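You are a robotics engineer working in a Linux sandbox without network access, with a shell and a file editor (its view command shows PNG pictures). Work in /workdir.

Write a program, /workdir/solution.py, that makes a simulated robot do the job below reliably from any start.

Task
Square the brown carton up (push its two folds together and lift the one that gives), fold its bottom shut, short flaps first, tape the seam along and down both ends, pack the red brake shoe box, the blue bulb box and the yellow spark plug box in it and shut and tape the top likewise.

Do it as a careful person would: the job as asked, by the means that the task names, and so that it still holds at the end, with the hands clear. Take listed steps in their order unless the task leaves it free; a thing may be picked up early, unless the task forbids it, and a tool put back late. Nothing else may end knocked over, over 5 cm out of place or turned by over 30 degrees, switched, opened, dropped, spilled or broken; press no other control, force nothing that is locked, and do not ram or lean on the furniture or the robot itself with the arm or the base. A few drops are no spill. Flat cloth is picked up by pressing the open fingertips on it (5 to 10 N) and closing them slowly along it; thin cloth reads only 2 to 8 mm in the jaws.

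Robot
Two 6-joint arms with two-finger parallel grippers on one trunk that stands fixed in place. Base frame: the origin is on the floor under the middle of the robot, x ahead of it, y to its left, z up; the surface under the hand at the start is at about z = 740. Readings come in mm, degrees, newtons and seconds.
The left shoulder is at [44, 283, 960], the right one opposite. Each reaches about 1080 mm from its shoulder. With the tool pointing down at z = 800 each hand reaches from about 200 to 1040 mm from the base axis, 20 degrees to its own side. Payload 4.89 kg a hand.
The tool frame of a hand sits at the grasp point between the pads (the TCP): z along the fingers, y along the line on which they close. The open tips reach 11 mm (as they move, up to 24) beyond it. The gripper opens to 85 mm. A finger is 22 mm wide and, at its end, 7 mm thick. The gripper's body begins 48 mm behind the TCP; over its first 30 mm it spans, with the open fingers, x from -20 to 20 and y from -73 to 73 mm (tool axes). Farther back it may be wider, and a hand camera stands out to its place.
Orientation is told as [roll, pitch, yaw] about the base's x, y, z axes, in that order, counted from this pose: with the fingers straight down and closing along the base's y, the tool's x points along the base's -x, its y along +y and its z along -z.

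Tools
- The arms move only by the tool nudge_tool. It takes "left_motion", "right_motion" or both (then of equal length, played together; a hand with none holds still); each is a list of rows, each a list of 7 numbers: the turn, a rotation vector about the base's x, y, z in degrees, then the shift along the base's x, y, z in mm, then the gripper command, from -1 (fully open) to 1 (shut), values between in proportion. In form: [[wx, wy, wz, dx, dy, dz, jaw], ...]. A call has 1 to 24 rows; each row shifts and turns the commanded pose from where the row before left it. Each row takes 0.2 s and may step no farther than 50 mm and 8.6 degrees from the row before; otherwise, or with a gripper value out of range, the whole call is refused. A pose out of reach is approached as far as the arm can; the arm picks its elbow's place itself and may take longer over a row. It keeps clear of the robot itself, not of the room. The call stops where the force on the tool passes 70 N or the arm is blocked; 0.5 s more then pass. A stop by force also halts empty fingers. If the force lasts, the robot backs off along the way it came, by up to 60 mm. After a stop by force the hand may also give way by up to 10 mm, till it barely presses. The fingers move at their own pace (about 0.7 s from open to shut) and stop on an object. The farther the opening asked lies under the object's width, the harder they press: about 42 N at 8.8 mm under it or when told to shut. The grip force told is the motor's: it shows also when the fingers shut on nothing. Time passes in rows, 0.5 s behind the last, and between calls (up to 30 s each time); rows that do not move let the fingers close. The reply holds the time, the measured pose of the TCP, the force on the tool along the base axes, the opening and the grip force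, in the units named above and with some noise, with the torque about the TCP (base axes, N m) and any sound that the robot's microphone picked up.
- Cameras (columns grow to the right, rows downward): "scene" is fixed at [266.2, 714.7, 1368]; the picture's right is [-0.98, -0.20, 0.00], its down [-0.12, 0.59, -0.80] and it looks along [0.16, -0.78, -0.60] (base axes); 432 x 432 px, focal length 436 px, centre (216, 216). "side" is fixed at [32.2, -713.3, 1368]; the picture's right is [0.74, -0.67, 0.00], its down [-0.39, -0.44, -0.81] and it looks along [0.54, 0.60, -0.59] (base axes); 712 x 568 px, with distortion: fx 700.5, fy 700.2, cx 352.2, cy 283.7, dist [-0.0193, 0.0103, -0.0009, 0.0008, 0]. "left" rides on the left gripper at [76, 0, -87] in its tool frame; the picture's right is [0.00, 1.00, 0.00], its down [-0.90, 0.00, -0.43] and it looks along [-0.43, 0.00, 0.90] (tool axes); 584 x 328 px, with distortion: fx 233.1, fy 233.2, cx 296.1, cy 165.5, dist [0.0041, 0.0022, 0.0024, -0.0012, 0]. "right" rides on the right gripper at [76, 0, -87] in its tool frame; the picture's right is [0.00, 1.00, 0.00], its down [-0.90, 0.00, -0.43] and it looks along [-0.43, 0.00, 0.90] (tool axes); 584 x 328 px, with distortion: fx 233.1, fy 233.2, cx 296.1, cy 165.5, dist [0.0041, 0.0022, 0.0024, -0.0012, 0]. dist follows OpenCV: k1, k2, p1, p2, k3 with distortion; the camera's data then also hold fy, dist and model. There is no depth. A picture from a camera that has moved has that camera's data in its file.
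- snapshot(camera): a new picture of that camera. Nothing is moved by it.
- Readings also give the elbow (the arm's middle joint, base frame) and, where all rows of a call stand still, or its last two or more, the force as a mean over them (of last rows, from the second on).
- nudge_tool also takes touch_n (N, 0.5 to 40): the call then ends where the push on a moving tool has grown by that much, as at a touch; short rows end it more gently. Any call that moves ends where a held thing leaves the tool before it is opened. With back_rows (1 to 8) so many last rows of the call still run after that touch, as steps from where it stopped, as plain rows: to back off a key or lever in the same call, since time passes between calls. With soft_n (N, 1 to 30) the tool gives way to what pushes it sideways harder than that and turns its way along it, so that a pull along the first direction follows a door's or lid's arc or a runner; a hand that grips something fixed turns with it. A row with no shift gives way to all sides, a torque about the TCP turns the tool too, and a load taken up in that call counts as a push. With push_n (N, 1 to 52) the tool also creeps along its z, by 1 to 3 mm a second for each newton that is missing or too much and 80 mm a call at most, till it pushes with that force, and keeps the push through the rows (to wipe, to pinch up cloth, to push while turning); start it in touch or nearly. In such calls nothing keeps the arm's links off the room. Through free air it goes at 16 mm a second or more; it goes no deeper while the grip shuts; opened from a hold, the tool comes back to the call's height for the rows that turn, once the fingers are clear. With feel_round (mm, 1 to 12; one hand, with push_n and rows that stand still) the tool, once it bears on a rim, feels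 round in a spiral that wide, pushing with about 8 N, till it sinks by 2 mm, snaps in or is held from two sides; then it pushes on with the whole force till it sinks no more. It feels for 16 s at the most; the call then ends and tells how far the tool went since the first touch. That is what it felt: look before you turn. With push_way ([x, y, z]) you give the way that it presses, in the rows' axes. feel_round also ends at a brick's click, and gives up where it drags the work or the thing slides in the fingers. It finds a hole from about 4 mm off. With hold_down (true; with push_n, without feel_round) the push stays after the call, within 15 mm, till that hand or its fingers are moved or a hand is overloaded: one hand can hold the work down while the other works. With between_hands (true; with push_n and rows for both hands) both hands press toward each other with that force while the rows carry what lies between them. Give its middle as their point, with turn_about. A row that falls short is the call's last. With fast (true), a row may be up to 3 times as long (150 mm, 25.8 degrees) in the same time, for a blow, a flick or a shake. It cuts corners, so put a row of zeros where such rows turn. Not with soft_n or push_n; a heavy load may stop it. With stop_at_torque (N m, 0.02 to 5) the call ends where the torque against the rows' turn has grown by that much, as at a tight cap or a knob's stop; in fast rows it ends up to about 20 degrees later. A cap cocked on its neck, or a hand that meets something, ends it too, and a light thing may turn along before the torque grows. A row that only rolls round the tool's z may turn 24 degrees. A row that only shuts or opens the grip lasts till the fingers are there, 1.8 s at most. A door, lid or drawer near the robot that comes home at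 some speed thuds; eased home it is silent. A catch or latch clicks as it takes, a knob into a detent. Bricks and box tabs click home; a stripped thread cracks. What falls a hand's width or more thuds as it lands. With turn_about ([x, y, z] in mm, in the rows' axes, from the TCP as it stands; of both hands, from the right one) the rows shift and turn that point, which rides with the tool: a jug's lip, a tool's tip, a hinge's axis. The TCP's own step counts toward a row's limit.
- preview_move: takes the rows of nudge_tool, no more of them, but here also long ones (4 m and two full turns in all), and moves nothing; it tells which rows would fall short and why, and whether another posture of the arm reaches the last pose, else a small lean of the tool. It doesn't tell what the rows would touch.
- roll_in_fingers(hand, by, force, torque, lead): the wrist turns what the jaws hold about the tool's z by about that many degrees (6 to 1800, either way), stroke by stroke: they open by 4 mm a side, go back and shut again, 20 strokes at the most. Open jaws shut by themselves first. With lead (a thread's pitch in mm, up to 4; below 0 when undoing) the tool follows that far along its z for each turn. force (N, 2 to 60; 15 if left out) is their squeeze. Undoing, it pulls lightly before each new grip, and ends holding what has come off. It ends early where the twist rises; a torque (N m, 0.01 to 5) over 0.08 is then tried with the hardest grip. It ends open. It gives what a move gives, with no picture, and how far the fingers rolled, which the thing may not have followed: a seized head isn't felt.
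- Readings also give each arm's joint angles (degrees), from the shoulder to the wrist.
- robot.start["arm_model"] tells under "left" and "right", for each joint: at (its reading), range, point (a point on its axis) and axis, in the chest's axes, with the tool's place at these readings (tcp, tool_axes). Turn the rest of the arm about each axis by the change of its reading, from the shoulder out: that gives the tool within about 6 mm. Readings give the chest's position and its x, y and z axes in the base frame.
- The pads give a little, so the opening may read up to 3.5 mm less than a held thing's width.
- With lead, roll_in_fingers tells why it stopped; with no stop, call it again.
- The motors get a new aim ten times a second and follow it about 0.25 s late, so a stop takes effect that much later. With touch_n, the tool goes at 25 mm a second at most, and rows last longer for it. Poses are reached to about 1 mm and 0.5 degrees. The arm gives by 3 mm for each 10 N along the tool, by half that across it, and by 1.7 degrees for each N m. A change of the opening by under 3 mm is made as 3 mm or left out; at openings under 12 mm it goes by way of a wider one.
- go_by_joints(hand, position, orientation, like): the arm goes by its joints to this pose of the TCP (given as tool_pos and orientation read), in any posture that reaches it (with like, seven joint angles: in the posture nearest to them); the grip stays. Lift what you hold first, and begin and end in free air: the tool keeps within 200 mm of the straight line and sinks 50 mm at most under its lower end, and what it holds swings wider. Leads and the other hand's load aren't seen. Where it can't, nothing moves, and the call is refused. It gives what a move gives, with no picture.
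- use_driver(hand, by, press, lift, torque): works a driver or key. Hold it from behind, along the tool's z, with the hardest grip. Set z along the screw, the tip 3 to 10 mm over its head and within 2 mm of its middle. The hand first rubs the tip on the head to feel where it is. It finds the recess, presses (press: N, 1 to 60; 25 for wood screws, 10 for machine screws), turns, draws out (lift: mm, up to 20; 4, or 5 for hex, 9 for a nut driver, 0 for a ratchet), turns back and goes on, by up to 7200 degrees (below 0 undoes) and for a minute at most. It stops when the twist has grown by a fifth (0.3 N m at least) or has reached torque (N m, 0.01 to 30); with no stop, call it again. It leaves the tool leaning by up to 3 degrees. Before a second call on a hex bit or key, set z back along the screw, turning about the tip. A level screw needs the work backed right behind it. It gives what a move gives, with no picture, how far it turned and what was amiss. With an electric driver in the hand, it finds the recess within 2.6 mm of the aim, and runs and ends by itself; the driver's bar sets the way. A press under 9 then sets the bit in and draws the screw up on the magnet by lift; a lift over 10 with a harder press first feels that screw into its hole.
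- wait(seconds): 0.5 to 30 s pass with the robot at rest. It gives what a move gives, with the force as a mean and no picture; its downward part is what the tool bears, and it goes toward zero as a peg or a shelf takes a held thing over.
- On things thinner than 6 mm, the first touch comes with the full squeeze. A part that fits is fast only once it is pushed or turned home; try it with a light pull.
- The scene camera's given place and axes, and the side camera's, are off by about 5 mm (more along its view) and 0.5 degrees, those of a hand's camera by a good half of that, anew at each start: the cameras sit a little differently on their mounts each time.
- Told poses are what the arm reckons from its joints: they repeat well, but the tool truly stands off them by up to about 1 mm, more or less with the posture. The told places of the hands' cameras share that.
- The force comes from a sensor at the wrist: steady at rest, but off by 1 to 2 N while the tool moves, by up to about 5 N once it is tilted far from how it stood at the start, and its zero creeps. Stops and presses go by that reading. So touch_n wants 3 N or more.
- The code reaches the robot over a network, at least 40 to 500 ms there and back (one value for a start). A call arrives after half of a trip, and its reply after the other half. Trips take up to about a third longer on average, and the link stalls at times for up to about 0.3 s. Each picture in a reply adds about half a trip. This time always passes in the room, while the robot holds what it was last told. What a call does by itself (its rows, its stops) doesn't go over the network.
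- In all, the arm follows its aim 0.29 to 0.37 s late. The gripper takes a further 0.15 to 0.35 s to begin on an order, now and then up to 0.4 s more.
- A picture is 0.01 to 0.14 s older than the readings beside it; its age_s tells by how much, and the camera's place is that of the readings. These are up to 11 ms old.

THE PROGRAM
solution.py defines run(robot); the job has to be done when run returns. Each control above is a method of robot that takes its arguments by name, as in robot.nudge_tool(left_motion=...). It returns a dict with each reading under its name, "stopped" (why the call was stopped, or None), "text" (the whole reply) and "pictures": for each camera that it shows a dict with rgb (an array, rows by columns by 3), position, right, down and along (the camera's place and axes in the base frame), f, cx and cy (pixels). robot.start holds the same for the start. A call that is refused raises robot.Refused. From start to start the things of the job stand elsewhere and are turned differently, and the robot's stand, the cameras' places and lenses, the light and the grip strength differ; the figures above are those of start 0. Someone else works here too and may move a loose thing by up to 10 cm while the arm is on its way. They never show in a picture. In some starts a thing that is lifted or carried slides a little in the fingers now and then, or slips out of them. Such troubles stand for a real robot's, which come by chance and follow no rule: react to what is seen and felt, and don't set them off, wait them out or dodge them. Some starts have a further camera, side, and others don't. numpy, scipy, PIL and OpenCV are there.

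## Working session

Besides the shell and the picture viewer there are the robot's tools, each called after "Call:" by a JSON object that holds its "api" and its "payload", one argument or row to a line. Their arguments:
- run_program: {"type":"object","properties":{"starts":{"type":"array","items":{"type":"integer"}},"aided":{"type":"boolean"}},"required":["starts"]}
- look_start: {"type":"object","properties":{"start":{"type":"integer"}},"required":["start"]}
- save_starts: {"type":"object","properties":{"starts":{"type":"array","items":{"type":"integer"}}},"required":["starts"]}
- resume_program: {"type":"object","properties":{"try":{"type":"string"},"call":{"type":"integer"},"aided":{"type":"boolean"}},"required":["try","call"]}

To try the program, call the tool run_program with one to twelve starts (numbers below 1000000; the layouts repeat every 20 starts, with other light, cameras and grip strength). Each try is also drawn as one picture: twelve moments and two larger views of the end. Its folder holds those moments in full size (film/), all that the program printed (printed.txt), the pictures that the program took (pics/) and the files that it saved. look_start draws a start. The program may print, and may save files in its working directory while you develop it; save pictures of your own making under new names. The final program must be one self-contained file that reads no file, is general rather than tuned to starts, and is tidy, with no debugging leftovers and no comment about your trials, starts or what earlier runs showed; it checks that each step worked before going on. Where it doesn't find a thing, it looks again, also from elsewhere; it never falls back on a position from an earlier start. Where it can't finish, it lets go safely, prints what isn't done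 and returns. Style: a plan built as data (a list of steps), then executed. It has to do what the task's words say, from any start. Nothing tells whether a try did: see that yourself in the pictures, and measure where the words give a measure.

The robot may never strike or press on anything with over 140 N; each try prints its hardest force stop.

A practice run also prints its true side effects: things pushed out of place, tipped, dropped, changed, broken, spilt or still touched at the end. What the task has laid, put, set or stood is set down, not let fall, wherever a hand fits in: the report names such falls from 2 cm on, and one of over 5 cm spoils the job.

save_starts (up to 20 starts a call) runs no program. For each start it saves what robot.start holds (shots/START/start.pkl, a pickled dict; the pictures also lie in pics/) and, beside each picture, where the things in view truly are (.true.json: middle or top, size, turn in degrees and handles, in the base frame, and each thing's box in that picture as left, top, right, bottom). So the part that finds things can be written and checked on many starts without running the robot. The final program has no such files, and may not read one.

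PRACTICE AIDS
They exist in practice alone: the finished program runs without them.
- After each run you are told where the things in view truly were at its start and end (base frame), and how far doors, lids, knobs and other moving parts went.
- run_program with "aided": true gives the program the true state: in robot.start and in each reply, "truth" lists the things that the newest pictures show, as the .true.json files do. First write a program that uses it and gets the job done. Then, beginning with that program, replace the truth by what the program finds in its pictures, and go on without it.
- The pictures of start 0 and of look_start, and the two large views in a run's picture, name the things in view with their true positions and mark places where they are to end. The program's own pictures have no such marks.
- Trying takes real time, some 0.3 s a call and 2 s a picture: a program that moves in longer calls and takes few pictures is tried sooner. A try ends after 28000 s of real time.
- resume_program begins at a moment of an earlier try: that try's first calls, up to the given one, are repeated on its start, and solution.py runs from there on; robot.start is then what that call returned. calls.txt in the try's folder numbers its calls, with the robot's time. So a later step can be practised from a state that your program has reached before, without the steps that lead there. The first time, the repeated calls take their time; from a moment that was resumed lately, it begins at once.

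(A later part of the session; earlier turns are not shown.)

```bash
cd /workdir; ls; ls dev; cat dev/build.sh; wc -l dev/{core,motion,sight,things,places,job}.py
```

```text
__pycache__
dev
pics
runs
shots
solution.py
start0
aid.py
aid2.py
bak1
build.sh
core.py
crop.py
dry.py
e_over.py
e_tape.py
geo.py
job.py
layouts.pkl
ld.py
lib.py
lib0.py
mk.sh
mont.py
motion.py
paths.py
places.py
seen.pkl
sight.py
stats.py
t_box.py
t_cal.py
t_carton.py
t_hold.py
t_map.py
t_place.py
t_see.py
t_sur.py
t_things.py
tab.py
things.py
truth.pkl
worlds.pkl
x1.py
x2.py
x3.py
#!/bin/bash
# usage: build.sh final | build.sh [statefile] < body
cd /workdir
cat dev/core.py dev/motion.py dev/sight.py dev/things.py dev/places.py dev/job.py > /tmp/base.py
if [ "$1" = final ]; then cp /tmp/base.py solution.py; else
{ cat /tmp/base.py dev/aid2.py; if [ -n "$1" ]; then echo "STATE='$(cat $1)'"; echo "resume at call $(cut -d' ' -f1 $1)" >&2; else echo "STATE=None"; fi; cat; } > solution.py; fi
python3 -m py_compile solution.py && python3 -m pyflakes solution.py 2>/dev/null | head
  231 dev/core.py
  210 dev/motion.py
  211 dev/sight.py
  491 dev/things.py
  199 dev/places.py
  583 dev/job.py
 1925 total
```

```bash
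cd /workdir; cat dev/job.py
```

```text
# ---------------------------------------------------------------- the job

ROLLER_PUSH, DRAGGING_PUSH, HOLDING_PUSH = 7.0, 12.0, 24.0
CLEAR_HEIGHT = TABLE + 215
TRIES = 6


def survey_views(hand):
    side, y = (1, 130) if hand == 'left' else (-1, -440)
    return [view(vec(380, y, 1270), (350, y, TABLE), -X),
            view(vec(520, y - side * 40, 1200), (480, y - side * 160, TABLE), side * Y),
            view(vec(440, y - side * 110, 1200), (500, y - side * 40, TABLE), -side * Y),
            view(vec(420, y, 1270), (760, y, TABLE), -X)]


class Job(Arms):
    """The steps of the plan. Each raises Trouble where it did not work out, and may then be tried again."""

    def __init__(self, robot):
        super().__init__(robot)
        self.blocks['shelf'] = Block(pose((890, 0, 1475)), (200, 1000, 100))
        self.mounts, self.tints = {h: np.eye(4) for h in HANDS}, {}
        self.carton, self.gun, self.boxes = Carton(), Gun(), {hue: Box(hue) for hue in BOX_SIZES}
        self.held = {}
        self.turning = self.closing = self.way = None

    def attempt(self, step, *details):
        """Run a step once. Returns what went wrong, or None."""
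        try:
            step(self, *details)
        except (Trouble, self.robot.Refused) as trouble:
            return str(trouble)
        return None

    def do(self, name, step, *details):
        """Run a step till it works, letting go after each failure. False if it never does."""
        for _ in range(TRIES):
            trouble = self.attempt(step, *details)
            if trouble is None:
                return True
            print('Could not %s: %s.' % (name, trouble))
            if all(self.attempt(Job.let_go) for _ in range(2)):
                return False
        return False

    def let_go(self):
        """Ease off whatever the hands press on, lift them clear, and put back what they hold."""
        self.wait()
        self.aim = {h: self.pose(h) for h in HANDS}
        pressing = [h for h in HANDS if np.linalg.norm(self.force(h)) > 12 and h not in self.holding_down]
        if len(pressing) == 2:
            self.run({h: shifted(self.aim[h], -15 * Z) for h in HANDS}, step=3, touch_n=4)
        if pressing:
            self.run({h: shifted(self.aim[h], 22 * unit(self.force(h))) for h in pressing}, step=5)
        for hand in sorted(HANDS, key=lambda h: h not in self.held):
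            thing = self.held.get(hand)
            if thing and not self.holds(thing):
                thing.place = flat_pose(*(self.aim[hand] @ inv(thing.hold))[:2, 3], yaw_of(thing.place))
                self.forget(thing)
            self.lift(hand, max(CLEAR_HEIGHT, TABLE + self.carton.corners()[:, 2].max() + 20))
            if hand in self.held:
                self.put_back(thing)

    def rest(self):
        self.go(REST)

    # ------------------------------------------------------------ looking

    def snapshot(self, hand):
        return {**self.robot.snapshot(camera=hand)['pictures'][hand], 'hidden': self.in_front(hand)}

    def in_front(self, hand):
        """The hand and what it holds hide a part of its camera's picture."""
        parts, thing = hand_parts(self.width(hand)), self.held.get(hand)
        if thing:
            parts += [place(inv(thing.body @ thing.hold), points) for _, points in thing.parts]
        return [place(self.pose(hand), points) for points in parts]

    def look(self, hands):
        return [Picture(self.snapshot(h), self.tints[h], self.mounts[h]) for h in hands]

    def survey(self):
        """Look over the table from several sides, check the cameras against each other, and find the things."""
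        shots = {h: [] for h in HANDS}
        for views in zip(*map(survey_views, HANDS)):
            self.go(dict(zip(HANDS, views)))
            for h in HANDS:
                shots[h].append(self.snapshot(h))
        self.tints = {h: table_colour(np.vstack([shot['rgb'] for shot in shots[h]])) for h in HANDS}
        pictures = [Picture(shot, self.tints[h], self.mounts[h]) for h in HANDS for shot in shots[h]]
        calibrate(pictures, list(self.mounts.values()))
        for thing in (self.carton, self.gun, *self.boxes.values()):
            if not thing.spot(pictures):
                self.search(thing)
            self.blocks[thing.name] = thing
        self.carton.tell_sides(pictures)
        ground = self.blocks['ground'] = Ground(pictures, self.carton, self.gun)
        self.blocks['shelf'] = Block(pose((ground.back - 100, 0, 1475)), (200, 1000, 100))
        leaflet = Thing('leaflet', LEAFLET, 'white', (1e4, 3e5), 0.3, 90)
        if leaflet.spot(pictures):
            self.blocks['leaflet'] = Block(leaflet.place @ LEAFLET_FOOT @ pose((10, 0, 149)), (10, 210, 149))

    def search(self, thing):
        """Look for a thing all over the table with the free hands."""
        for hand in HANDS[::-1] if thing.hand == 'right' else HANDS:
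            if hand in self.held or hand in self.holding_down:
                continue
            pictures = []
            for T in survey_views(hand):
                self.go({hand: T})
                pictures += self.look([hand])
            if thing.spot(pictures, within=np.inf):
                return
        raise Trouble('the %s was not found' % thing.name)

    def close_in(self, thing, hovers, shapes=None):
        """Take hands to their poses over a thing and look at it from there; follow it if it has been moved."""
        for _ in range(4):
            goals, before = hovers(), thing.place
            self.go(goals)
            if not thing.spot(self.look(HANDS if thing is self.carton else goals), shapes=shapes):
                self.search(thing)
            elif np.max(np.divide(apart(before, thing.place), (8, 4))) < 1:
                return
        raise Trouble('the %s does not stay put' % thing.name)

    def over(self, hand, frame, height):
        """A pose for a picture from over a frame, with the hand turned as suits the arm."""
        views = [[view(place(frame, (x, y, height)), frame[:3, 3], heading(a))]
                 for x, y in ((0, 0), (-70, 0), (70, 0), (0, 70), (0, -70)) for a in range(0, 360, 45)]
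        return views[self.easiest(hand, views)][0]

    def clutter(self):
        return {name: block for name, block in self.blocks.items() if block is not self.carton}

    # ------------------------------------------------------------ handling

    def reach(self, goals, newtons=7.0):
        """Go through these poses, expecting to feel less than that force."""
        if not self.run(goals, step=5, touch_n=newtons):
            raise Trouble('something was in the way')

    def squeeze(self, hands, goals, axis):
        """Take two hands toward each other; the force that each of them then feels."""
        self.wait()
        before = [self.force(h) for h in hands]
        self.move(by_hand(hands, goals), step=5)
        return [abs((self.force(h) - f) @ axis) for h, f in zip(hands, before)]

    def holds(self, thing):
        return abs(self.width(thing.hand) - thing.width) < 5 and self.read[thing.hand + '_finger_force'] > 2.5

    def catch(self, thing, grip, lightly):
        """Go down on a thing from just over it, and shut the fingers."""
        self.move({thing.hand: backed(grip, 45)})
        if self.touch(thing.hand, grip, 9, 5) > 6:
            raise Trouble('something was in the way')
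        self.grip(thing.hand, thing.width - 3 if lightly else thing.squeeze)
        if not self.holds(thing):
            self.grip(thing.hand, thing.width + 25)
            raise Trouble('the %s was not caught' % thing.name)

    def take(self, thing):
        hand = thing.hand

        def grip(at):
            return at @ thing.body @ thing.grip

        def hover():
            twins = thing.twins(thing.place)
            thing.place = twins[self.easiest(hand, [[backed(grip(T), 100)] for T in twins])]
            self.jaw[hand] = thing.opening
            return {hand: backed(grip(thing.place), 100)}

        self.close_in(thing, hover)
        # In a light grip it swings to the better hold by its own weight.
        self.catch(thing, grip(thing.place), lightly=apart(thing.grip, thing.best_hold)[1] > 1)
        thing.hold = pose((inv(thing.place @ thing.body) @ self.aim[hand])[:3, 3], thing.best_hold[:3, :3])
        thing.home = thing.place if thing.home is None else thing.home
        self.held[hand], self.load[hand] = self.blocks.pop(thing.name), riding(thing.spheres, thing.hold)
        self.move({hand: thing.way_up()[1:4]}, step=15)
        if self.jaw[hand] != thing.squeeze:
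            self.grip(hand, thing.squeeze)
        self.move({hand: thing.way_up()[4:]}, step=15)
        self.check_hold(thing)

    def check_hold(self, thing):
        if not self.holds(thing):
            raise Trouble('the %s has slipped out of the fingers' % thing.name)
        if thing is self.gun:
            hold = seen_hold(self.look([thing.hand])[0], self.pose(thing.hand))
            error = place(hold @ inv(thing.hold), ROLLER) - ROLLER
            in_pads = (np.abs(hold - GUN_HOLD)[:3, 3] < (45, 1, 12)).all() and apart(hold, GUN_HOLD)[1] < 35
            if in_pads and np.linalg.norm(error / (12, 1, 6)) > 1:
                thing.hold = hold

    def forget(self, thing):
        """The thing is no longer in the hand."""
        self.load[thing.hand], self.blocks[thing.name] = NO_LOAD, self.held.pop(thing.hand)

    def set_down(self, thing, goal, opening):
        """Lower a held thing till it rests, at about this pose of the tool, and open the fingers."""
        self.touch(thing.hand, shifted(goal, -12 * Z), 3.5, 3)
        if not self.holds(thing):
            raise Trouble('the %s has slipped out of the fingers' % thing.name)
        self.forget(thing)
        self.grip(thing.hand, opening)

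    def put_back(self, thing):
        """Lay a thing where it was taken from; if it has turned in the fingers, the table turns it back."""
        hand, thing.place = thing.hand, thing.home
        self.go({hand: thing.way_up()[-1]})
        self.check_hold(thing)
        self.move({hand: [shifted(T, 10 * Z) for T in thing.way_up()[::-1]]}, step=15)
        self.set_down(thing, thing.way_up()[0], thing.opening)
        self.move({hand: backed(self.aim[hand], 100)}, step=20)
        thing.home = None
        thing.spot(self.look([hand]))

    # ------------------------------------------------------------ the carton

    def drag(self, goal):
        """Slide the flat carton to a place, with two fingertips pressed on its upper long wall."""
        carton = self.carton
        presses = [pose(carton.middle() + vec(30, 0, tip_length(WIDE)), rot(Z, a) @ DOWN) for a in (-90, 90)]
        ways = np.array([[carton.place @ T, goal @ T] for T in presses])
        rooms = {h: least_room({h: (ways, hand_spheres(WIDE))}, {}) for h in HANDS}
        hand = max(HANDS, key=lambda h: rooms[h].max())
        start, stop = ways[np.argmax(rooms[hand])]
        self.jaw[hand] = WIDE
        self.go({hand: shifted(start, 45 * Z)})
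        self.touch(hand, start)
        self.move({hand: [self.aim[hand]] * 6}, push_n=DRAGGING_PUSH)
        self.shift(hand, (stop - start)[:3, 3], step=5, push_n=DRAGGING_PUSH)
        carton.place, self.aim[hand] = goal, self.pose(hand)
        self.shift(hand, 100 * Z, step=20)

    def push_folds(self):
        """Push the two folds together, lift the one that gives, and bend it over till the creases have set."""
        carton, ground = self.carton, self.blocks['ground']
        goal, mirrored = squaring_place(carton, ground, self.clutter())
        hands = HANDS[::-1] if mirrored else HANDS
        low, rising = hands
        flat, first = carton.lean == FLAT, max(carton.lean - 7, FLAT)
        roomier = dragging_place(carton.place, mirrored, ground) if flat else None
        if roomier is not None:
            self.drag(roomier)

        def hands_at(angles):
            return lifting_hands(carton, goal, angles, mirrored)

        def spread(up):
            return by_hand(hands, [shifted(beside_fold(T, ground)[0], up * Z) for T in hands_at([first])[0]])

        self.jaw = {low: 60.0, rising: 50.0}
        self.close_in(carton, lambda: spread(60), [carton.shape])
        self.move(spread(35))
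        self.reach(spread(0))
        self.move(by_hand(hands, hands_at([first]) @ pose((OVERLAP + 6) * X)), step=10)
        if min(self.squeeze(hands, hands_at([first]), carton.place[:3, 0])) < 15 and flat:
            raise Trouble('the folds were not caught')
        self.turning = goal @ pose(8 * X, rot(Z, 180 * mirrored))
        carton.maybe = [(lean, carton.roll, carton.folds) for lean in LEANS]
        self.move(by_hand(hands, hands_at([*np.arange(first + 3, 61, 2), *np.arange(62, 96, 1.5)])))
        away = shifted(backed(self.aim[low], 60), -25 * goal[:3, 0])
        self.move({low: [away, shifted(away, 200 * Z)], rising: hands_at([96, 97])[:, 1]})
        self.move({rising: hands_at(np.arange(99, 138, 2))[:, 1]})
        self.wait(3.5)
        self.move({rising: hands_at(np.arange(134, 112, -4))[:, 1]})
        self.shift(rising, 50 * goal[:3, 0] + 35 * Z, step=10)
        self.shift(rising, 50 * goal[:3, 0] + 65 * Z, step=15)
        carton.place = goal @ pose(8 * X)
        carton.reshape(*carton.maybe[-1])

    def square(self):
        carton = self.carton

        def seen_square():
            self.close_in(carton, lambda: {'left': self.over('left', carton.place @ pose(carton.middle()), 430)})
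            if carton.lean == FLAT:
                carton.tell_sides(self.look(HANDS))
            return carton.lean == 90

        if not (carton.maybe and seen_square()):
            self.push_folds()
            if not seen_square():
                raise Trouble('the carton has not stayed square')
        carton.maybe = []
        if apart(carton.place, self.turning)[1] > 90:
            carton.place = carton.twins(carton.place)[1]
            carton.reshape(carton.lean, -carton.roll, carton.folds)
        self.closing = closing_place(self.turning, self.blocks['ground'], self.clutter())

    def well_placed(self):
        """Whether the carton stands at its place, or near it with room enough."""
        off = np.max(np.divide(apart(self.carton.place, self.closing), (6, 2.5)))
        tests = closing_tests(self.blocks['ground'], self.clutter())
        return off < 1 or off < 8 and min(test(self.carton.place[None])[0] for test in tests) > 2

    def displaced(self):
        return apart(self.carton.place, self.closing)[0] > 25 and not self.well_placed()

    def meet_carton(self, hovers):
        """Take hands to their poses over the carton, and check that it still stands at its place."""
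        self.close_in(self.carton, hovers)
        if self.displaced():
            raise Trouble('the carton has been moved')

    def stand(self, end):
        """Turn the carton, a quarter at a time, till it stands at its place with this end up."""
        carton = self.carton

        def best_tilt(start, goal, roll, quarter):
            tilts = np.arange(-45, 46, 15) - quarter / 2
            rooms = [carrying_room(start, goal[None], roll, quarter, t, carton.folds, self.clutter())[0] for t in tilts]
            return max(zip(np.minimum(rooms, ENOUGH) - np.abs(tilts + quarter / 2) / 10, tilts))

        for _ in range(6):
            to_go = wrap(ROLL_WITH_END_UP[end] - carton.roll)
            if not to_go and self.well_placed():
                return
            plans = []
            for quarters in ([[-90, -90], [90, 90]] if abs(to_go) > 90 else [[to_go]]):
                for rolls in (quarters, quarters + [0], [0] + quarters, [0] + quarters + [0]):
                    for between in (self.turning, self.closing):
                        stops = [carton.place] + [between] * (len(rolls) - 1) + [self.closing]
                        legs = [(a, b, carton.roll + sum(rolls[:i]), q)
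                                for i, (a, b, q) in enumerate(zip(stops, stops[1:], rolls))]
                        rooms, tilts = zip(*[best_tilt(*leg) for leg in legs])
                        plans.append((min(*rooms, 15) - 3 * len(legs), stops[1], rolls[0], tilts[0]))
            self.carry(*max(plans, key=lambda plan: plan[0])[1:])
        raise Trouble('the carton does not stand at its place')

    def carry(self, goal, quarter, tilt):
        """Clamp the carton by its end walls, roll it by `quarter` on its way to the goal, and set it down."""
        carton = self.carton
        before, after = (middle_height(carton.roll + q, carton.folds) for q in (0, quarter))
        self.jaw = {h: 70.0 for h in HANDS}
        self.close_in(carton, lambda: by_hand(HANDS, carton.place @ clamp_hover(before, tilt)))
        self.move(by_hand(HANDS, carton.place @ clamp_hands(before, tilt, 15)), step=15)
        forces = self.squeeze(HANDS, carton.place @ clamp_hands(before, tilt, -8), carton.place[:3, 0])
        if min(forces) < 10:
            raise Trouble('the carton was not caught')
        self.move(by_hand(HANDS, carrying_hands(carton.place, goal, carton.roll, quarter, tilt, carton.folds,
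                                                np.linspace(0, 1, 16))), step=20)
        clamped = min(abs(self.force(h) @ goal[:3, 0]) for h in HANDS) > 10
        shapes = [(90, wrap(carton.roll + q), carton.folds) for q in ([quarter] if clamped else [quarter, 0])]
        carton.place = goal
        carton.reshape(*shapes[0])
        self.move(by_hand(HANDS, [goal @ clamp_hands(after, tilt + quarter, g) for g in (-8, 5)]), step=4)
        self.move(by_hand(HANDS, goal @ clamp_hover(after, tilt + quarter)), step=20)
        if not carton.spot(self.look(HANDS), shapes=shapes):
            raise Trouble('the carton is not where it was set down')

    def fold(self, end, kind):
        """Fold two facing flaps in, and hold them till their creases have set."""
        carton, rest = self.carton, RESTS_AT[end, kind]
        self.stand(end)
        hands = folding_hands(carton.place, end, kind, self.clutter())
        first, second = hands

        def hands_at(angles, gap_mm=0.0, up=0.0, which=HANDS):
            poses = by_hand(hands, [carton.rim(end) @ pose(up * Z) @ flap_hands(kind, a, gap_mm) for a in angles])
            return {h: poses[h] for h in which}

        def push(which, start, stop):
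            if not start:
                self.move(hands_at([0], 20, 30, which))
                self.reach(hands_at([0], 20, 0, which))
            self.reach(hands_at(np.linspace(start, stop, 12), which=which), 25)

        self.jaw = {h: 50.0 for h in HANDS}
        self.meet_carton(lambda: {h: T[0] for h, T in hands_at([0], 20, 60).items()})
        if (end, kind) == (TOP, LONG_FLAPS):
            # The short flaps stand proud here, and a long flap would jam against their edges.
            self.jaw[second] = WIDE
            self.move({second: [carton.rim(end) @ keeping_hand(up) for up in (125, 50)]}, step=25)
            self.reach({second: carton.rim(end) @ keeping_hand(-10)}, 12)
            push([first], 0, COVERING)
            self.move({second: carton.rim(end) @ keeping_hand(125)}, step=25)
            self.jaw[second] = 50.0
            self.move(hands_at([0], 20, 60, [second]))
            push([second], 0, COVERING)
            push(hands, COVERING, PUSHED_TO[end, kind])
        else:
            push(hands, 0, PUSHED_TO[end, kind])
        self.wait(5)
        self.move(hands_at(np.linspace(PUSHED_TO[end, kind], rest - 30, 9)), step=20)
        self.move(hands_at([rest - 30], 10, 80))
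        carton.reshape(*carton.folded((end, kind), rest))
        shapes = [carton.shape] + [carton.folded((end, kind, side), 0) for side in (0, 1)]
        if not carton.spot(self.look(HANDS), shapes=shapes) or carton.folds[end, kind].min() < rest:
            raise Trouble('a flap is not folded in')

    # ------------------------------------------------------------ the tape

    def recover_gun(self):
        """After a fall, see to it that the gun lies on its plate again, about where it was taken from."""
        gun = self.gun
        for _ in range(4):
            self.close_in(gun, lambda: {'right': self.over('right', gun.place @ pose(70 * X), 330)})
            if gun.posture == ON_PLATE and np.max(np.divide(apart(gun.place, gun.home), (90, 25))) < 1:
                return
            self.fetch_gun()
        raise Trouble('the gun does not lie as it should')

    def fetch_gun(self):
        """Bring the gun home hanging in a light grip, in which it swings as it is drawn up and laid down."""
        gun = self.gun
        ways = np.array([gun.fetching(*choice) for choice in ((0, 0), (25, 0), (0, 180))])
        tall = {name: block for name, block in self.blocks.items() if name in ('carton', 'leaflet', 'shelf')}
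        room = least_room({'right': (ways[:, :, None], hand_spheres(gun.width))}, tall).min(1)
        grip, hanging, *laying = ways[np.argmax(np.minimum(room, 20))]
        self.jaw['right'] = gun.width + 30
        self.go({'right': backed(grip, 110)})
        self.catch(gun, grip, lightly=True)
        self.load['right'] = HANGING_SPHERES
        del self.blocks[gun.name]
        try:
            self.move({'right': [shifted(grip, 120 * Z), hanging]}, step=15)
            self.go({'right': shifted(laying[0], 90 * Z)})
            gun.place = gun.home
            self.move({'right': shifted(laying[0], 45 * Z)}, step=15)
            self.touch('right', shifted(laying[0], -20 * Z), 3.5, 3)
            self.move({'right': laying}, step=12)
        finally:
            self.load['right'], self.blocks[gun.name] = NO_LOAD, gun
        self.grip('right', gun.width + 14)
        self.move({'right': backed(self.aim['right'], 110)}, step=15)
        gun.reshape(ON_PLATE)

    def hold_flaps(self, rim, hold, angles):
        """Press both long flaps shut, and the carton on the table, with two fingertips of the left hand."""
        for angle in angles:
            T, self.jaw['left'] = holding_hand(*hold, angle)
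            self.move({'left': rim @ T}, step=10)
        self.hold_down('left', HOLDING_PUSH)
        if apart(self.aim['left'], rim @ T)[0] > 12:
            raise Trouble('the flaps are not under the fingers')

    def roll(self, rim, start, stop, way, lean):
        """Press the roller on and roll it along with an even push; yields each place that it gets to."""
        def roller(point, depth):
            return rim @ gun_at(*(point + depth * vec(*way)), lean) @ self.gun.hold

        def lacking():
            return ROLLER_PUSH + (self.force('right') - unloaded) @ rim[:3, :3] @ vec(way[0], 0, way[1])

        self.move({'right': roller(start, -16)}, step=20)
        self.wait()
        unloaded, opening, self.sounds = self.force('right'), self.width('right'), ''
        depth = 24 - self.touch('right', roller(start, 24), 3.5, 3)
        if depth > 22:
            raise Trouble('the roller did not meet the carton')
        self.move({'right': roller(start, depth)})
        give = 1.0 if way[0] else 0.33
        for _ in range(6):
            if abs(lacking()) > 1.2 and self.width('right') < opening + 0.5:
                depth += give * np.clip(lacking(), -4, 4)
                self.move({'right': roller(start, depth)})
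        for point in np.linspace(start, stop, int(np.linalg.norm(np.subtract(stop, start)) / 20) + 2)[1:]:
            self.move({'right': roller(point, depth)}, step=6)
            depth += np.clip(lacking() / 7, -1.5, 1.5)
            if np.linalg.norm(point - start) > 45 + 45 * self.sounds.count('rip'):
                self.move({'right': roller(point, -14)}, step=6)
                raise Trouble('no tape is heard coming off the roll')
            yield point + depth * vec(*way)

    def tape(self, end):
        """Lay one strip up the first end, along the seam and down the second end."""
        carton, gun = self.carton, self.gun

        def guide(stops):
            self.move({'right': [rim @ gun_at(*stop) @ gun.hold for stop in stops]}, step=15, turn=5)
            self.check_hold(gun)

        self.stand(end)
        if gun.home is not None:
            self.recover_gun()
        sprung, shut = carton.folded((end, LONG_FLAPS), RESTS_AT[end, LONG_FLAPS]), carton.folded(end, 90)
        carton.maybe = [sprung, shut]
        self.jaw['left'] = WIDE
        self.meet_carton(lambda: {'left': carton.rim(end) @ shifted(holding_hand(*FIRST_HOLD, 45)[0], 60 * Z)})
        self.hold_flaps(carton.rim(end), FIRST_HOLD, (45, 55, 64, 73, 82, 91))
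        self.close_in(carton, lambda: {'right': self.over('right', carton.rim(end), 280)}, [shut])
        carton.align_seam(end, *self.look(['right']))
        carton.reshape(*sprung)
        rim = carton.rim(end)
        self.take(gun)
        self.travel('right', rim @ gun_at(*GUN_ARRIVES) @ gun.hold)
        self.check_hold(gun)
        if apart(gun.hold, GUN_HOLD)[1] > 8:
            raise Trouble('the gun has turned in the fingers')
        list(self.roll(rim, *FIRST_END))
        guide(ROUND_FIRST_EDGE)
        seam = self.roll(rim, *SEAM)
        next(along for along, _ in seam if along > FIRST_HOLD_UNTIL - 5)
        carton.reshape(*shut)
        self.shift('left', 25 * Z, step=10)
        self.move({'left': shifted(backed(self.aim['left'], 120), -60 * rim[:3, 1])})
        next(along for along, _ in seam if along > SECOND_HOLD_FROM - 5)
        T, self.jaw['left'] = holding_hand(*SECOND_HOLD)
        self.travel('left', rim @ shifted(T, 50 * Z))
        self.hold_flaps(rim, SECOND_HOLD, [90])
        rim = shifted(rim, (list(seam)[-1][1] - ON_SEAM) * Z)
        guide(ROUND_SECOND_EDGE)
        list(self.roll(rim, *SECOND_END))
        guide(GUN_LEAVES)
        self.shift('left', 60 * Z, step=15)
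        self.put_back(gun)
        self.check_tape(end)

    def check_tape(self, end):
        """Look at the seam from over both ends."""
        carton = self.carton
        hands = folding_hands(carton.place, end, SHORT_FLAPS, self.clutter())
        self.jaw = {h: WIDE for h in HANDS}
        self.go(by_hand(hands, carton.rim(end) @ pose(60 * Z) @ flap_hands(SHORT_FLAPS, 0, 20)))
        pictures = self.look(HANDS)
        if not carton.spot(pictures, shapes=[carton.shape]) or min(carton.tape_seen(end, pictures)) < 0.7:
            raise Trouble('the tape does not cover the seam and both ends')
        carton.maybe = []

    # ------------------------------------------------------------ the boxes

    def pack(self, hue):
        box, carton = self.boxes[hue], self.carton

        def hands():
            return carton.place @ packing_hands(hue, box.size, self.way)

        def inside():
            return carton.distance(box.place[:3, 3] + 30 * Z) < -15

        def seen_inside():
            self.go({'left': hands()[0]})
            return box.spot(self.look(['left']), 100, [(2 * CARD, side) for side in (False, True)]) and inside()

        if self.way is None:
            self.way = max(range(4), key=lambda way: packing_room(carton.place[None], way, self.clutter()))
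        if not (inside() and seen_inside()):
            if self.displaced():
                self.stand(TOP)
            self.take(box)
            self.meet_carton(lambda: {'left': hands()[0]})
            self.check_hold(box)
            above, between_flaps, over, down = hands()
            self.reach({'left': [between_flaps, over, shifted(down, 16 * Z)]}, 10)
            self.set_down(box, down, box.width + 8)
            self.move({'left': [over, between_flaps, above]}, step=20)
            body = carton.place @ packed_pose(hue, box.size, self.way)
            box.place = flat_pose(*body[:2, 3], yaw_of(body))
            if not seen_inside():
                raise Trouble('the %s is not in the carton' % box.name)
        del self.blocks[box.name]


PLAN = [('look over the table', Job.survey),
        ('square the carton up', Job.square),
        ('stand it bottom up', Job.stand, BOTTOM),
        ('fold the short bottom flaps', Job.fold, BOTTOM, SHORT_FLAPS),
        ('fold the long bottom flaps', Job.fold, BOTTOM, LONG_FLAPS),
        ('tape the bottom', Job.tape, BOTTOM),
        ('stand it upright', Job.stand, TOP),
        ('pack the red brake shoe box', Job.pack, 'red'),
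        ('pack the blue bulb box', Job.pack, 'blue'),
        ('pack the yellow spark plug box', Job.pack, 'yellow'),
        ('fold the short top flaps', Job.fold, TOP, SHORT_FLAPS),
        ('fold the long top flaps', Job.fold, TOP, LONG_FLAPS),
        ('tape the top', Job.tape, TOP),
        ('take the hands away', Job.rest)]


def run(robot):
    job = Job(robot)
    for number, entry in enumerate(PLAN):
        if not job.do(*entry):
            print('Not done: %s.' % '; '.join(name for name, *_ in PLAN[number:-1]))
            job.attempt(Job.rest)
            return
    print('The carton is packed, shut and taped.')
```

```bash
cd /workdir; cat dev/aid2.py; cat dev/motion.py
```

```text
# ---------------------------------------------------------------- practice only
import base64, json, pickle, sys, time, traceback, zlib
def r1(v,n=1): return np.round(v,n).tolist()
class Counting:
    def __init__(s,robot,n): s.r,s.n,s.start,s.Refused=robot,n,robot.start,robot.Refused
    def __getattr__(s,k):
        def call(**a):
            s.n+=1; t0=time.perf_counter(); r=getattr(s.r,k)(**a); WALL[k]=WALL.get(k,0)+time.perf_counter()-t0; return r
        return call
NAMES={'carton':'brown carton','tape gun':'red tape gun','red box':'red brake shoe box','blue box':'blue bulb box','yellow box':'yellow spark plug box'}
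WALL={}; T0=time.perf_counter(); LOG=open('log.txt','w'); TEXT=open('text.txt','w'); BRIEF=[]
class Dev(Job):
    verbose=0; troubles=0; most=7
    def __init__(s,robot,n=0):
        super().__init__(Counting(robot,n)); s.T={}; s.seen=[]; s.note_truth(robot.start); s.keep=True
    def note_truth(s,r):
        L=r.get('truth') or []
        for t in L:
            n=t['name'].replace('brown carton ',''); o=s.T.get(n); s.T[n]=t
        s.seen=[t['name'].replace('brown carton ','') for t in L]
    def snapshot(s,c,name=None):
        r=s.robot.snapshot(camera=c); s.note_truth(r); pic=r['pictures'][c]; name=name or 'c%03d%s'%(s.robot.n,c[0])
        if s.keep:
            cv2.imwrite(name+'.png',pic['rgb'][:,:,::-1])
            json.dump({**{k:(v.tolist() if isinstance(v,np.ndarray) else v) for k,v in pic.items() if k!='rgb'},'truth':r.get('truth'),'hand':c,'tint':r1(s.tints.get(c,0),4),'mount':r1(s.mounts.get(c,0),6),
                   'carton':s.carton.place is not None and [s.carton.place.tolist(),float(s.carton.lean),float(s.carton.roll),s.carton.folds.tolist()],
                   'read':{k:v for k,v in s.read.items() if k.startswith(('left_','right_'))}},open(name+'.json','w'))
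        return {**pic,'hidden':s.in_front(c) if c in HANDS else []}
    def say(s,*a,brief=False):
        line='[%d %.0fs] '%(s.robot.n,s.read['t'])+' '.join(map(str,a)); print(line,file=LOG,flush=True)
        if brief: BRIEF.append(line[:170])
    def state(s,tag,cam=None):
        s.snapshot(cam or ('side' if 'side' in s.robot.start['pictures'] or s.side else 'scene'),tag); c=s.T.get('brown carton',{})
        s.say(tag,c.get('centre'),c.get('yaw'),c.get('tilt'),'' if 'brown carton' in s.seen else 'old',' '.join(''.join(w[0] for w in n.split())+str(round(t['now'])) for n,t in sorted(s.T.items(),key=lambda x:x[0][::-1]) if 'now' in t and n in s.seen))
    side=False
    def attempt(s,step,*a):
        r=super().attempt(step,*a)
        if r:
            s.say('TROUBLE',step.__name__,a,r,brief=True); s.rim=None; s.state('t%d'%s.robot.n); s.troubles+=1
            if s.troubles>=s.most or s.read['t']>1700: raise KeyError('enough')
        return r
    def run(s,paths,*a,**k):
        ok=super().run(paths,*a,**k)
        e={h:r1(apart(s.aim[h],s.pose(h))) for h in paths}
        if max(max(d[0]/14,d[1]/6) for d in e.values())>1 or s.verbose>2 or (not ok and 'touch_n' not in k):
            s.say('   OFF',e,{h:r1(s.read[h+'_joint angles'],0) for h in paths},s.read['stopped'])
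        return ok
    def reach(s,goals,n=7.0):
        try: super().reach(goals,n)
        except Trouble:
            s.say('  reach F',{h:r1(s.force(h)) for h in goals},s.read['stopped']); raise
        if s.verbose and n>10: s.state('p%d'%s.robot.n)
    def squeeze(s,*a):
        f=super().squeeze(*a); s.say('squeeze',r1(f)); return f
    def carry(s,goal,q,t):
        s.say('carry',xy(s.carton.place),s.carton.roll,'->',xy(goal),q,t,'room',r1(carrying_room(s.carton.place,goal[None],s.carton.roll,q,t,s.carton.folds,s.clutter()))); super().carry(goal,q,t)
    def check_hold(s,thing):
        super().check_hold(thing); o=''; tool=s.pose(thing.hand); t=s.T.get(NAMES[thing.name]) if NAMES[thing.name] in s.seen else None
        if thing is s.gun:
            if t:
                P=place(inv(tool),[t['centre'],t['handles'][0]])
                model=lambda p:pose(GUN_HOLD[:3,3]+(p[1],0,p[2]),rot(Y,p[0])@GUN_HOLD[:3,:3])
                o=r1(optimize.least_squares(lambda p:(place(inv(model(p)),[(93.3,17.2,0),(0,0,0)])-P).ravel(),[0,0,0]).x)
            s.say('gun in hand',r1([turn_between(GUN_HOLD,thing.hold)[1],*(thing.hold-GUN_HOLD)[[0,2],3]]),'g0 %.0f'%(30-apart(thing.grip,GUN_HOLD)[1]),'N',s.read['right_finger_force'],'true',o,'w',s.width('right'))
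        else:
            s.snapshot('left'); t=s.T.get(NAMES[thing.name]) if NAMES[thing.name] in s.seen else None
            s.say('box in hand','w',s.width('left'),t and ('true',r1(place(thing.grip@inv(tool),t['centre'])),t['tilt']))
    def fetch_gun(s):
        t=s.T['red tape gun']; s.say('FETCH',s.gun.posture,xy(s.gun.place),'true',t['handles'],t['yaw'],t['tilt'],brief=True); super().fetch_gun()
    def roll(s,rim,*a):
        s.rim=rim; log=[]
        for p in super().roll(rim,*a):
            log.append(r1((inv(rim)@s.pose('right')@inv(s.gun.hold)@pose(ROLLER))[:3,3],0)); yield p
        s.say('rolled',log[0],log[-1],s.sounds.count('rip')); s.rim=None
        if s.verbose: s.state('r%d'%s.robot.n)
    rim=None
    def hold_flaps(s,rim,hold,*a):
        super().hold_flaps(rim,hold,*a); T=holding_hand(*hold)[0]; s.say('held',r1((inv(rim)@s.pose('left')-T)[:3,3]))
        if s.verbose: s.state('h%d'%s.robot.n)
    def touch(s,hand,*a):
        r=super().touch(hand,*a); s.say('  touch',hand,r1(r),r1(s.force(hand)),(s.read['stopped'] or '')[:60]); return r
    def note(s,reply):
        super().note(reply)
        print(s.robot.n,reply.get('text','').replace('\n',' | ')[:1500],file=TEXT,flush=True)
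        if s.rim is not None: s.say('    roller',r1((inv(s.rim)@s.pose('right')@inv(s.gun.hold)@pose(ROLLER))[:3,3]),'F',r1(s.force('right')@s.rim[:3,:3]),'M',r1(s.read['right_wrist_torque']@s.rim[:3,:3],2),'w',s.width('right'),'L',r1(s.force('left')@s.rim[:3,:3]),reply.get('heard'))
        elif reply.get('heard') and 'rip' not in str(reply['heard']): s.say('heard',reply['heard'])
    def save(s,k):
        d={a:v for a,v in s.__dict__.items() if a not in('robot','read','random','T','seen','keep','verbose','troubles','most')}
        def plain(v):
            if isinstance(v,(Thing,Block,Ground)): return ('obj',type(v).__name__,id(v),{a:(np.float16(b) if a=='free' else plain(b)) for a,b in v.__dict__.items()})
            if isinstance(v,dict): return {a:plain(b) for a,b in v.items()}
            return v
        open('state%s.txt'%k,'w').write('%d %s'%(s.robot.n,base64.b64encode(zlib.compress(pickle.dumps(plain(d)))).decode()))
    def restore(s,text):
        n,blob=text.split(); s.robot.n=int(n); made={}
        def real(v):
            if isinstance(v,tuple) and len(v)==4 and isinstance(v[0],str) and v[0]=='obj':
                if v[2] not in made:
                    made[v[2]]=o=object.__new__(globals()[v[1]]); o.__dict__.update({a:(np.float64(b) if a=='free' else real(b)) for a,b in v[3].items()})
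                return made[v[2]]
            if isinstance(v,dict): return {a:real(b) for a,b in v.items()}
            return v
        s.__dict__.update(real(pickle.loads(zlib.decompress(base64.b64decode(blob)))))
xy=lambda T:(round(T[0,3]),round(T[1,3]),round(float(yaw_of(T))))
JOB=[None]
_fit=Thing.best_fit
def best_fit(t,pictures,within):
    T,total,q=_fit(t,pictures,within); s=JOB[0]; n=NAMES.get(t.name); o=''
    if T is not None and n in s.T:
        u=s.T[n]; c=place(T,(93.3,17.2,0)) if t is s.gun else T[:3,3]; d=c[:2]-u['centre'][:2]
        if t is s.carton and t.lean==90:
            W=[s.T[w]['centre'] for w in('left wall','right wall') if w in s.seen]
            d=c[:2]-np.mean(W,0)[:2] if len(W)==2 else d*np.nan
        o='err %s %.1f'%(r1(d),wrap(yaw_of(T)-u['yaw'],0,180))
    sh=(t.lean,int(t.roll),np.int32(t.folds).ravel().tolist()) if t is s.carton else t.shape
    s.say('  fit',t.name,str(sh).replace(' ',''),xy(T) if T is not None else None,'q%.2f'%q,'n%d'%total,o); return T,total,q
Thing.best_fit=best_fit
_seen=Carton.tape_seen
def tape_seen(c,*a):
    r=_seen(c,*a); JOB[0].say('tape seen',r1(r,2)); return r
Carton.tape_seen=tape_seen
def begin(robot):
    JOB[0]=job=Dev(robot); job.side='side' in robot.start['pictures']
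    if STATE: job.restore(STATE)
    return job
def steps(job,first,last=None,states=True):
    global print
    real=print; print=lambda *a,**k: real(*a,**k) if k else None
    try:
        for k,entry in list(enumerate(PLAN))[first:last]:
            job.say('==',k,entry[0],'wall %.0f'%(time.perf_counter()-T0),{k:round(v) for k,v in WALL.items()})
            if not job.do(*entry): job.say('GAVE UP at',k,brief=True); break
            if states: job.state('s%d'%k)
            job.save(k+1)
        else: job.say('all done',brief=True)
    except Exception: job.say(traceback.format_exc()); BRIEF.append(traceback.format_exc()[-500:])
    real('\n'.join(BRIEF[:7]+BRIEF[7:][-1:]))


# ---------------------------------------------------------------- moving

class Trouble(Exception):
    """A step did not work out."""


JOINT_SWEEP = vec(1.6, 1.6, 1.2, 0.8, 0.8, 0.5)
DOWN = np.diag([-1.0, 1.0, -1.0])
SHUT, WIDE, FINGER = 0.0, 85.0, 22.0
NO_LOAD = np.zeros((0, 4))
REST = {'left': pose((400, 330, 1150), DOWN), 'right': pose((400, -520, 1150), DOWN)}


class Arms:
    """The two arms: their commanded poses, their readings, and moves that keep clear of the known things."""

    def __init__(self, robot):
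        self.robot, self.read = robot, dict(robot.start)
        self.aim = {h: self.pose(h) for h in HANDS}
        self.jaw = {h: SHUT if self.read[h + '_finger_force'] > 10 else min(self.width(h), WIDE) for h in HANDS}
        self.load = {h: NO_LOAD for h in HANDS}
        self.blocks = {'table': Block(pose((700, 0, TABLE - 100)), (540, 1200, 100))}
        self.random = np.random.default_rng(0)
        self.sounds, self.holding_down = '', set()

    def note(self, reply):
        self.read.update(reply)
        self.sounds += str(reply.get('heard') or '')

    def pose(self, hand):
        R = Rotation.from_euler('xyz', self.read[hand + '_orientation'], degrees=True).as_matrix()
        return pose(self.read[hand + '_tool_pos'], R @ DOWN)

    def force(self, hand):
        return np.array(self.read[hand + '_wrist_force'], float)

    def width(self, hand):
        return self.read[hand + '_grip_width']

    def wait(self, seconds=0.5):
        self.note(self.robot.wait(seconds=seconds))

    def run(self, paths, step=45.0, turn=8.0, **options):
        """Play the hands' lists of poses together. False if the robot stopped early."""
        paths = {h: [p] if np.ndim(p) == 2 else list(p) for h, p in paths.items()}
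        at, moments = {h: self.aim[h] for h in paths}, []
        self.holding_down -= set(paths)
        for goals in zip(*paths.values()):
            goals = dict(zip(paths, goals))
            n = int(max(np.ceil(np.max(np.divide(apart(at[h], goals[h]), (step, turn))) - 1e-6) for h in paths))
            n = max(n, 1)
            moments += [{h: blend(at[h], goals[h], (i + 1) / n) for h in paths} for i in range(n)]
            at = goals
        while moments:
            rows = {h: [] for h in paths}
            for moment in moments[:24]:
                for h, T in moment.items():
                    row = [*turn_between(self.aim[h], T), *(T - self.aim[h])[:3, 3], 1 - 2 * self.jaw[h] / WIDE]
                    rows[h].append([float(x) for x in row])
                    self.aim[h] = T
            self.note(self.robot.nudge_tool(**{h + '_motion': r for h, r in rows.items()}, **options))
            if 'out of reach' in self.read['text']:
                self.read['stopped'] = self.read['stopped'] or 'a pose was out of reach'
            stopped = self.read['stopped']
            if not stopped:
                moments = moments[24:]
                continue
            self.aim = {h: self.pose(h) for h in HANDS}
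            if 'held thing' not in stopped or any(len(self.load[h]) for h in paths):
                return False
            # Empty fingers have merely parted from what they were pushing: go on from here.
            done = np.argmin([sum(sum(apart(self.aim[h], m[h])) for h in paths) for m in moments[:24]])
            return self.run({h: [m[h] for m in moments[done:]] for h in paths}, step, turn, **options)
        return True

    def move(self, paths, **options):
        if not self.run(paths, **options):
            raise Trouble('a move was stopped: ' + self.read['stopped'])

    def shift(self, hand, d, **options):
        self.move({hand: shifted(self.aim[hand], d)}, **options)

    def touch(self, hand, goal, newtons=4.0, step=4.0):
        """Go toward a pose till something is felt. Returns the distance that was left to go."""
        self.run({hand: goal}, step=step, touch_n=newtons)
        return apart(self.aim[hand], goal)[0]

    def hold_down(self, hand, newtons):
        """Press straight down, and keep pressing till the hand is moved again."""
        self.move({hand: [self.aim[hand]] * 8}, push_n=newtons, push_way=[0, 0, -1], hold_down=True)
        self.aim[hand] = self.pose(hand)
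        self.holding_down.add(hand)

    def grip(self, hand, width):
        self.jaw[hand] = width
        self.move({hand: self.aim[hand]})

    def spheres(self, hand):
        return np.vstack([hand_spheres(min(max(self.jaw[hand], self.width(hand)), WIDE)), self.load[hand]])

    def between_arms(self, hand, q):
        """The gap between one arm at these joint angles and the other where it is."""
        other = OTHER[hand]
        still = arm_spheres(other, joints_for(other, self.aim[other][None]), self.spheres(other))
        return np.nan_to_num(gap(arm_spheres(hand, q, self.spheres(hand)), still), nan=999.0)

    def room(self, hand, q):
        return np.array([*clearances(hand, q, self.spheres(hand), self.blocks).values(), self.between_arms(hand, q)])

    def easiest(self, hand, choices):
        """The index of the list of poses with room enough whose first is the least way off."""
        choices = np.array(choices)
        room = least_room({hand: (choices, self.spheres(hand))}, self.blocks)
        if OTHER[hand] in self.holding_down:
            room = np.minimum(room, self.between_arms(hand, joints_for(hand, choices[:, 0])) - 12)
        way = np.abs(joints_for(hand, choices[:, 0]) - joints_for(hand, self.aim[hand][None])) @ JOINT_SWEEP
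        if room.max() < 0:
            raise Trouble('the %s hand cannot get there' % hand)
        return int(np.nanargmax(10 * np.minimum(room, 40) - way))

    def lift(self, hand, height):
        """Lift a hand till all of it is above a height, or as far as its arm has room."""
        spheres = self.spheres(hand)
        lacking = height - (place(self.aim[hand], spheres[:, :3])[:, 2] - spheres[:, 3]).min()
        poses = np.array([shifted(self.aim[hand], up * Z) for up in np.linspace(0, max(lacking, 0), 20)])
        q = joints_for(hand, poses)
        room = np.array([*clearances(hand, q, spheres, {'shelf': self.blocks['shelf']}).values(),
                         self.between_arms(hand, q)])
        free = np.cumprod((room >= np.minimum(room[:, :1] - 2, 10)).all(0)).sum()
        self.touch(hand, poses[free - 1], 20, 5)

    def go(self, goals):
        """Take the hands to their poses one after the other; an arm that is in the way goes to rest first."""
        def free(hand):
            return self.between_arms(hand, joints_for(hand, goals[hand][None]))[0]

        for hand in sorted(goals, key=free, reverse=True):
            if free(hand) < 12 and OTHER[hand] not in self.holding_down:
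                self.travel(OTHER[hand], REST[OTHER[hand]])
            self.travel(hand, goals[hand])

    def travel(self, hand, goal):
        """Take a hand to a pose along a way that keeps clear of everything known."""
        ends = joints_for(hand, np.array([self.aim[hand], goal]))
        if not (np.abs(ends[1] - JOINT_RANGE.mean(1)) <= np.ptp(JOINT_RANGE, axis=1) / 2).all():
            raise Trouble('a pose is out of reach of the %s hand' % hand)
        at_ends = self.room(hand, ends) - 4

        def line(a, b, fine):
            return np.linspace(a, b, int(np.abs((b - a) * JOINT_SWEEP).max() / fine) + 2)

        def free(a, b):
            q = line(a, b, 3.0)
            away = np.abs(q[:, None] - ends).max(-1).T
            need = np.minimum(margin, (at_ends[:, :, None] + margin / 38 * away).min(1))
            return (self.room(hand, q) >= need).all()

        for margin in (30, 14, 6):
            way = self.find_way(hand, ends, free)
            if way:
                break
        else:
            raise Trouble('no free way for the %s hand' % hand)
        for a, b in zip(way, way[1:]):
            self.move({hand: self.thin(skeleton(hand, line(a, b, 1.0))[0]) + [goal] * 2 * (b is way[-1])})
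        # Rows are steps from a commanded pose, so what the arm stands off in free air is taken out here.
        if np.max(np.divide(apart(self.pose(hand), goal), (1.0, 0.4))) > 1:
            self.aim[hand] = self.pose(hand)
            self.move({hand: [goal] * 2})

    def find_way(self, hand, ends, free):
        """Corners of a free way in joint space: straight, over the top, or by two growing trees."""
        start, goal = ends
        lifted = [joints_for(hand, np.array([shifted(T, up * Z) for T in skeleton(hand, ends)[0]]))
                  for up in (70, 150, 250)]
        ways = [[start, goal]] + [[start, *q[part], goal] for q in lifted if not np.isnan(q).any()
                                  for part in ([0], [1], [0, 1])]
        for way in ways:
            if all(free(a, b) for a, b in zip(way, way[1:])):
                return way
        trees = [[[start]], [[goal]]]
        for i in range(900):
            grown, other = trees[i % 2], trees[1 - i % 2]
            target = start + (goal - start) * self.random.random() + self.random.normal(0, 20 + i / 40, 6)
            branch = min(grown, key=lambda b: np.linalg.norm(b[-1] - target))
            tip = branch[-1] + (target - branch[-1]) * min(1, 25 / np.linalg.norm(target - branch[-1]))
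            if not free(branch[-1], tip):
                continue
            grown.append(branch + [tip])
            nearest = min(other, key=lambda b: np.linalg.norm(b[-1] - tip))
            if free(nearest[-1], tip):
                way = (grown[-1] + nearest[::-1])[::-1 if i % 2 else 1]
                short = [0]
                while short[-1] < len(way) - 1:
                    k = short[-1]
                    short.append(next(j for j in range(len(way) - 1, k, -1) if j == k + 1 or free(way[k], way[j])))
                return [way[k] for k in short]
        return None

    @staticmethod
    def thin(poses):
        """As few of these closely spaced poses as one row each allows."""
        kept = [poses[0]]
        for T, following in zip(poses[1:], poses[2:]):
            distance, angle = apart(kept[-1], following)
            if distance > 44 or angle > 7.9:
                kept.append(T)
        return kept[1:] + [poses[-1]]
```

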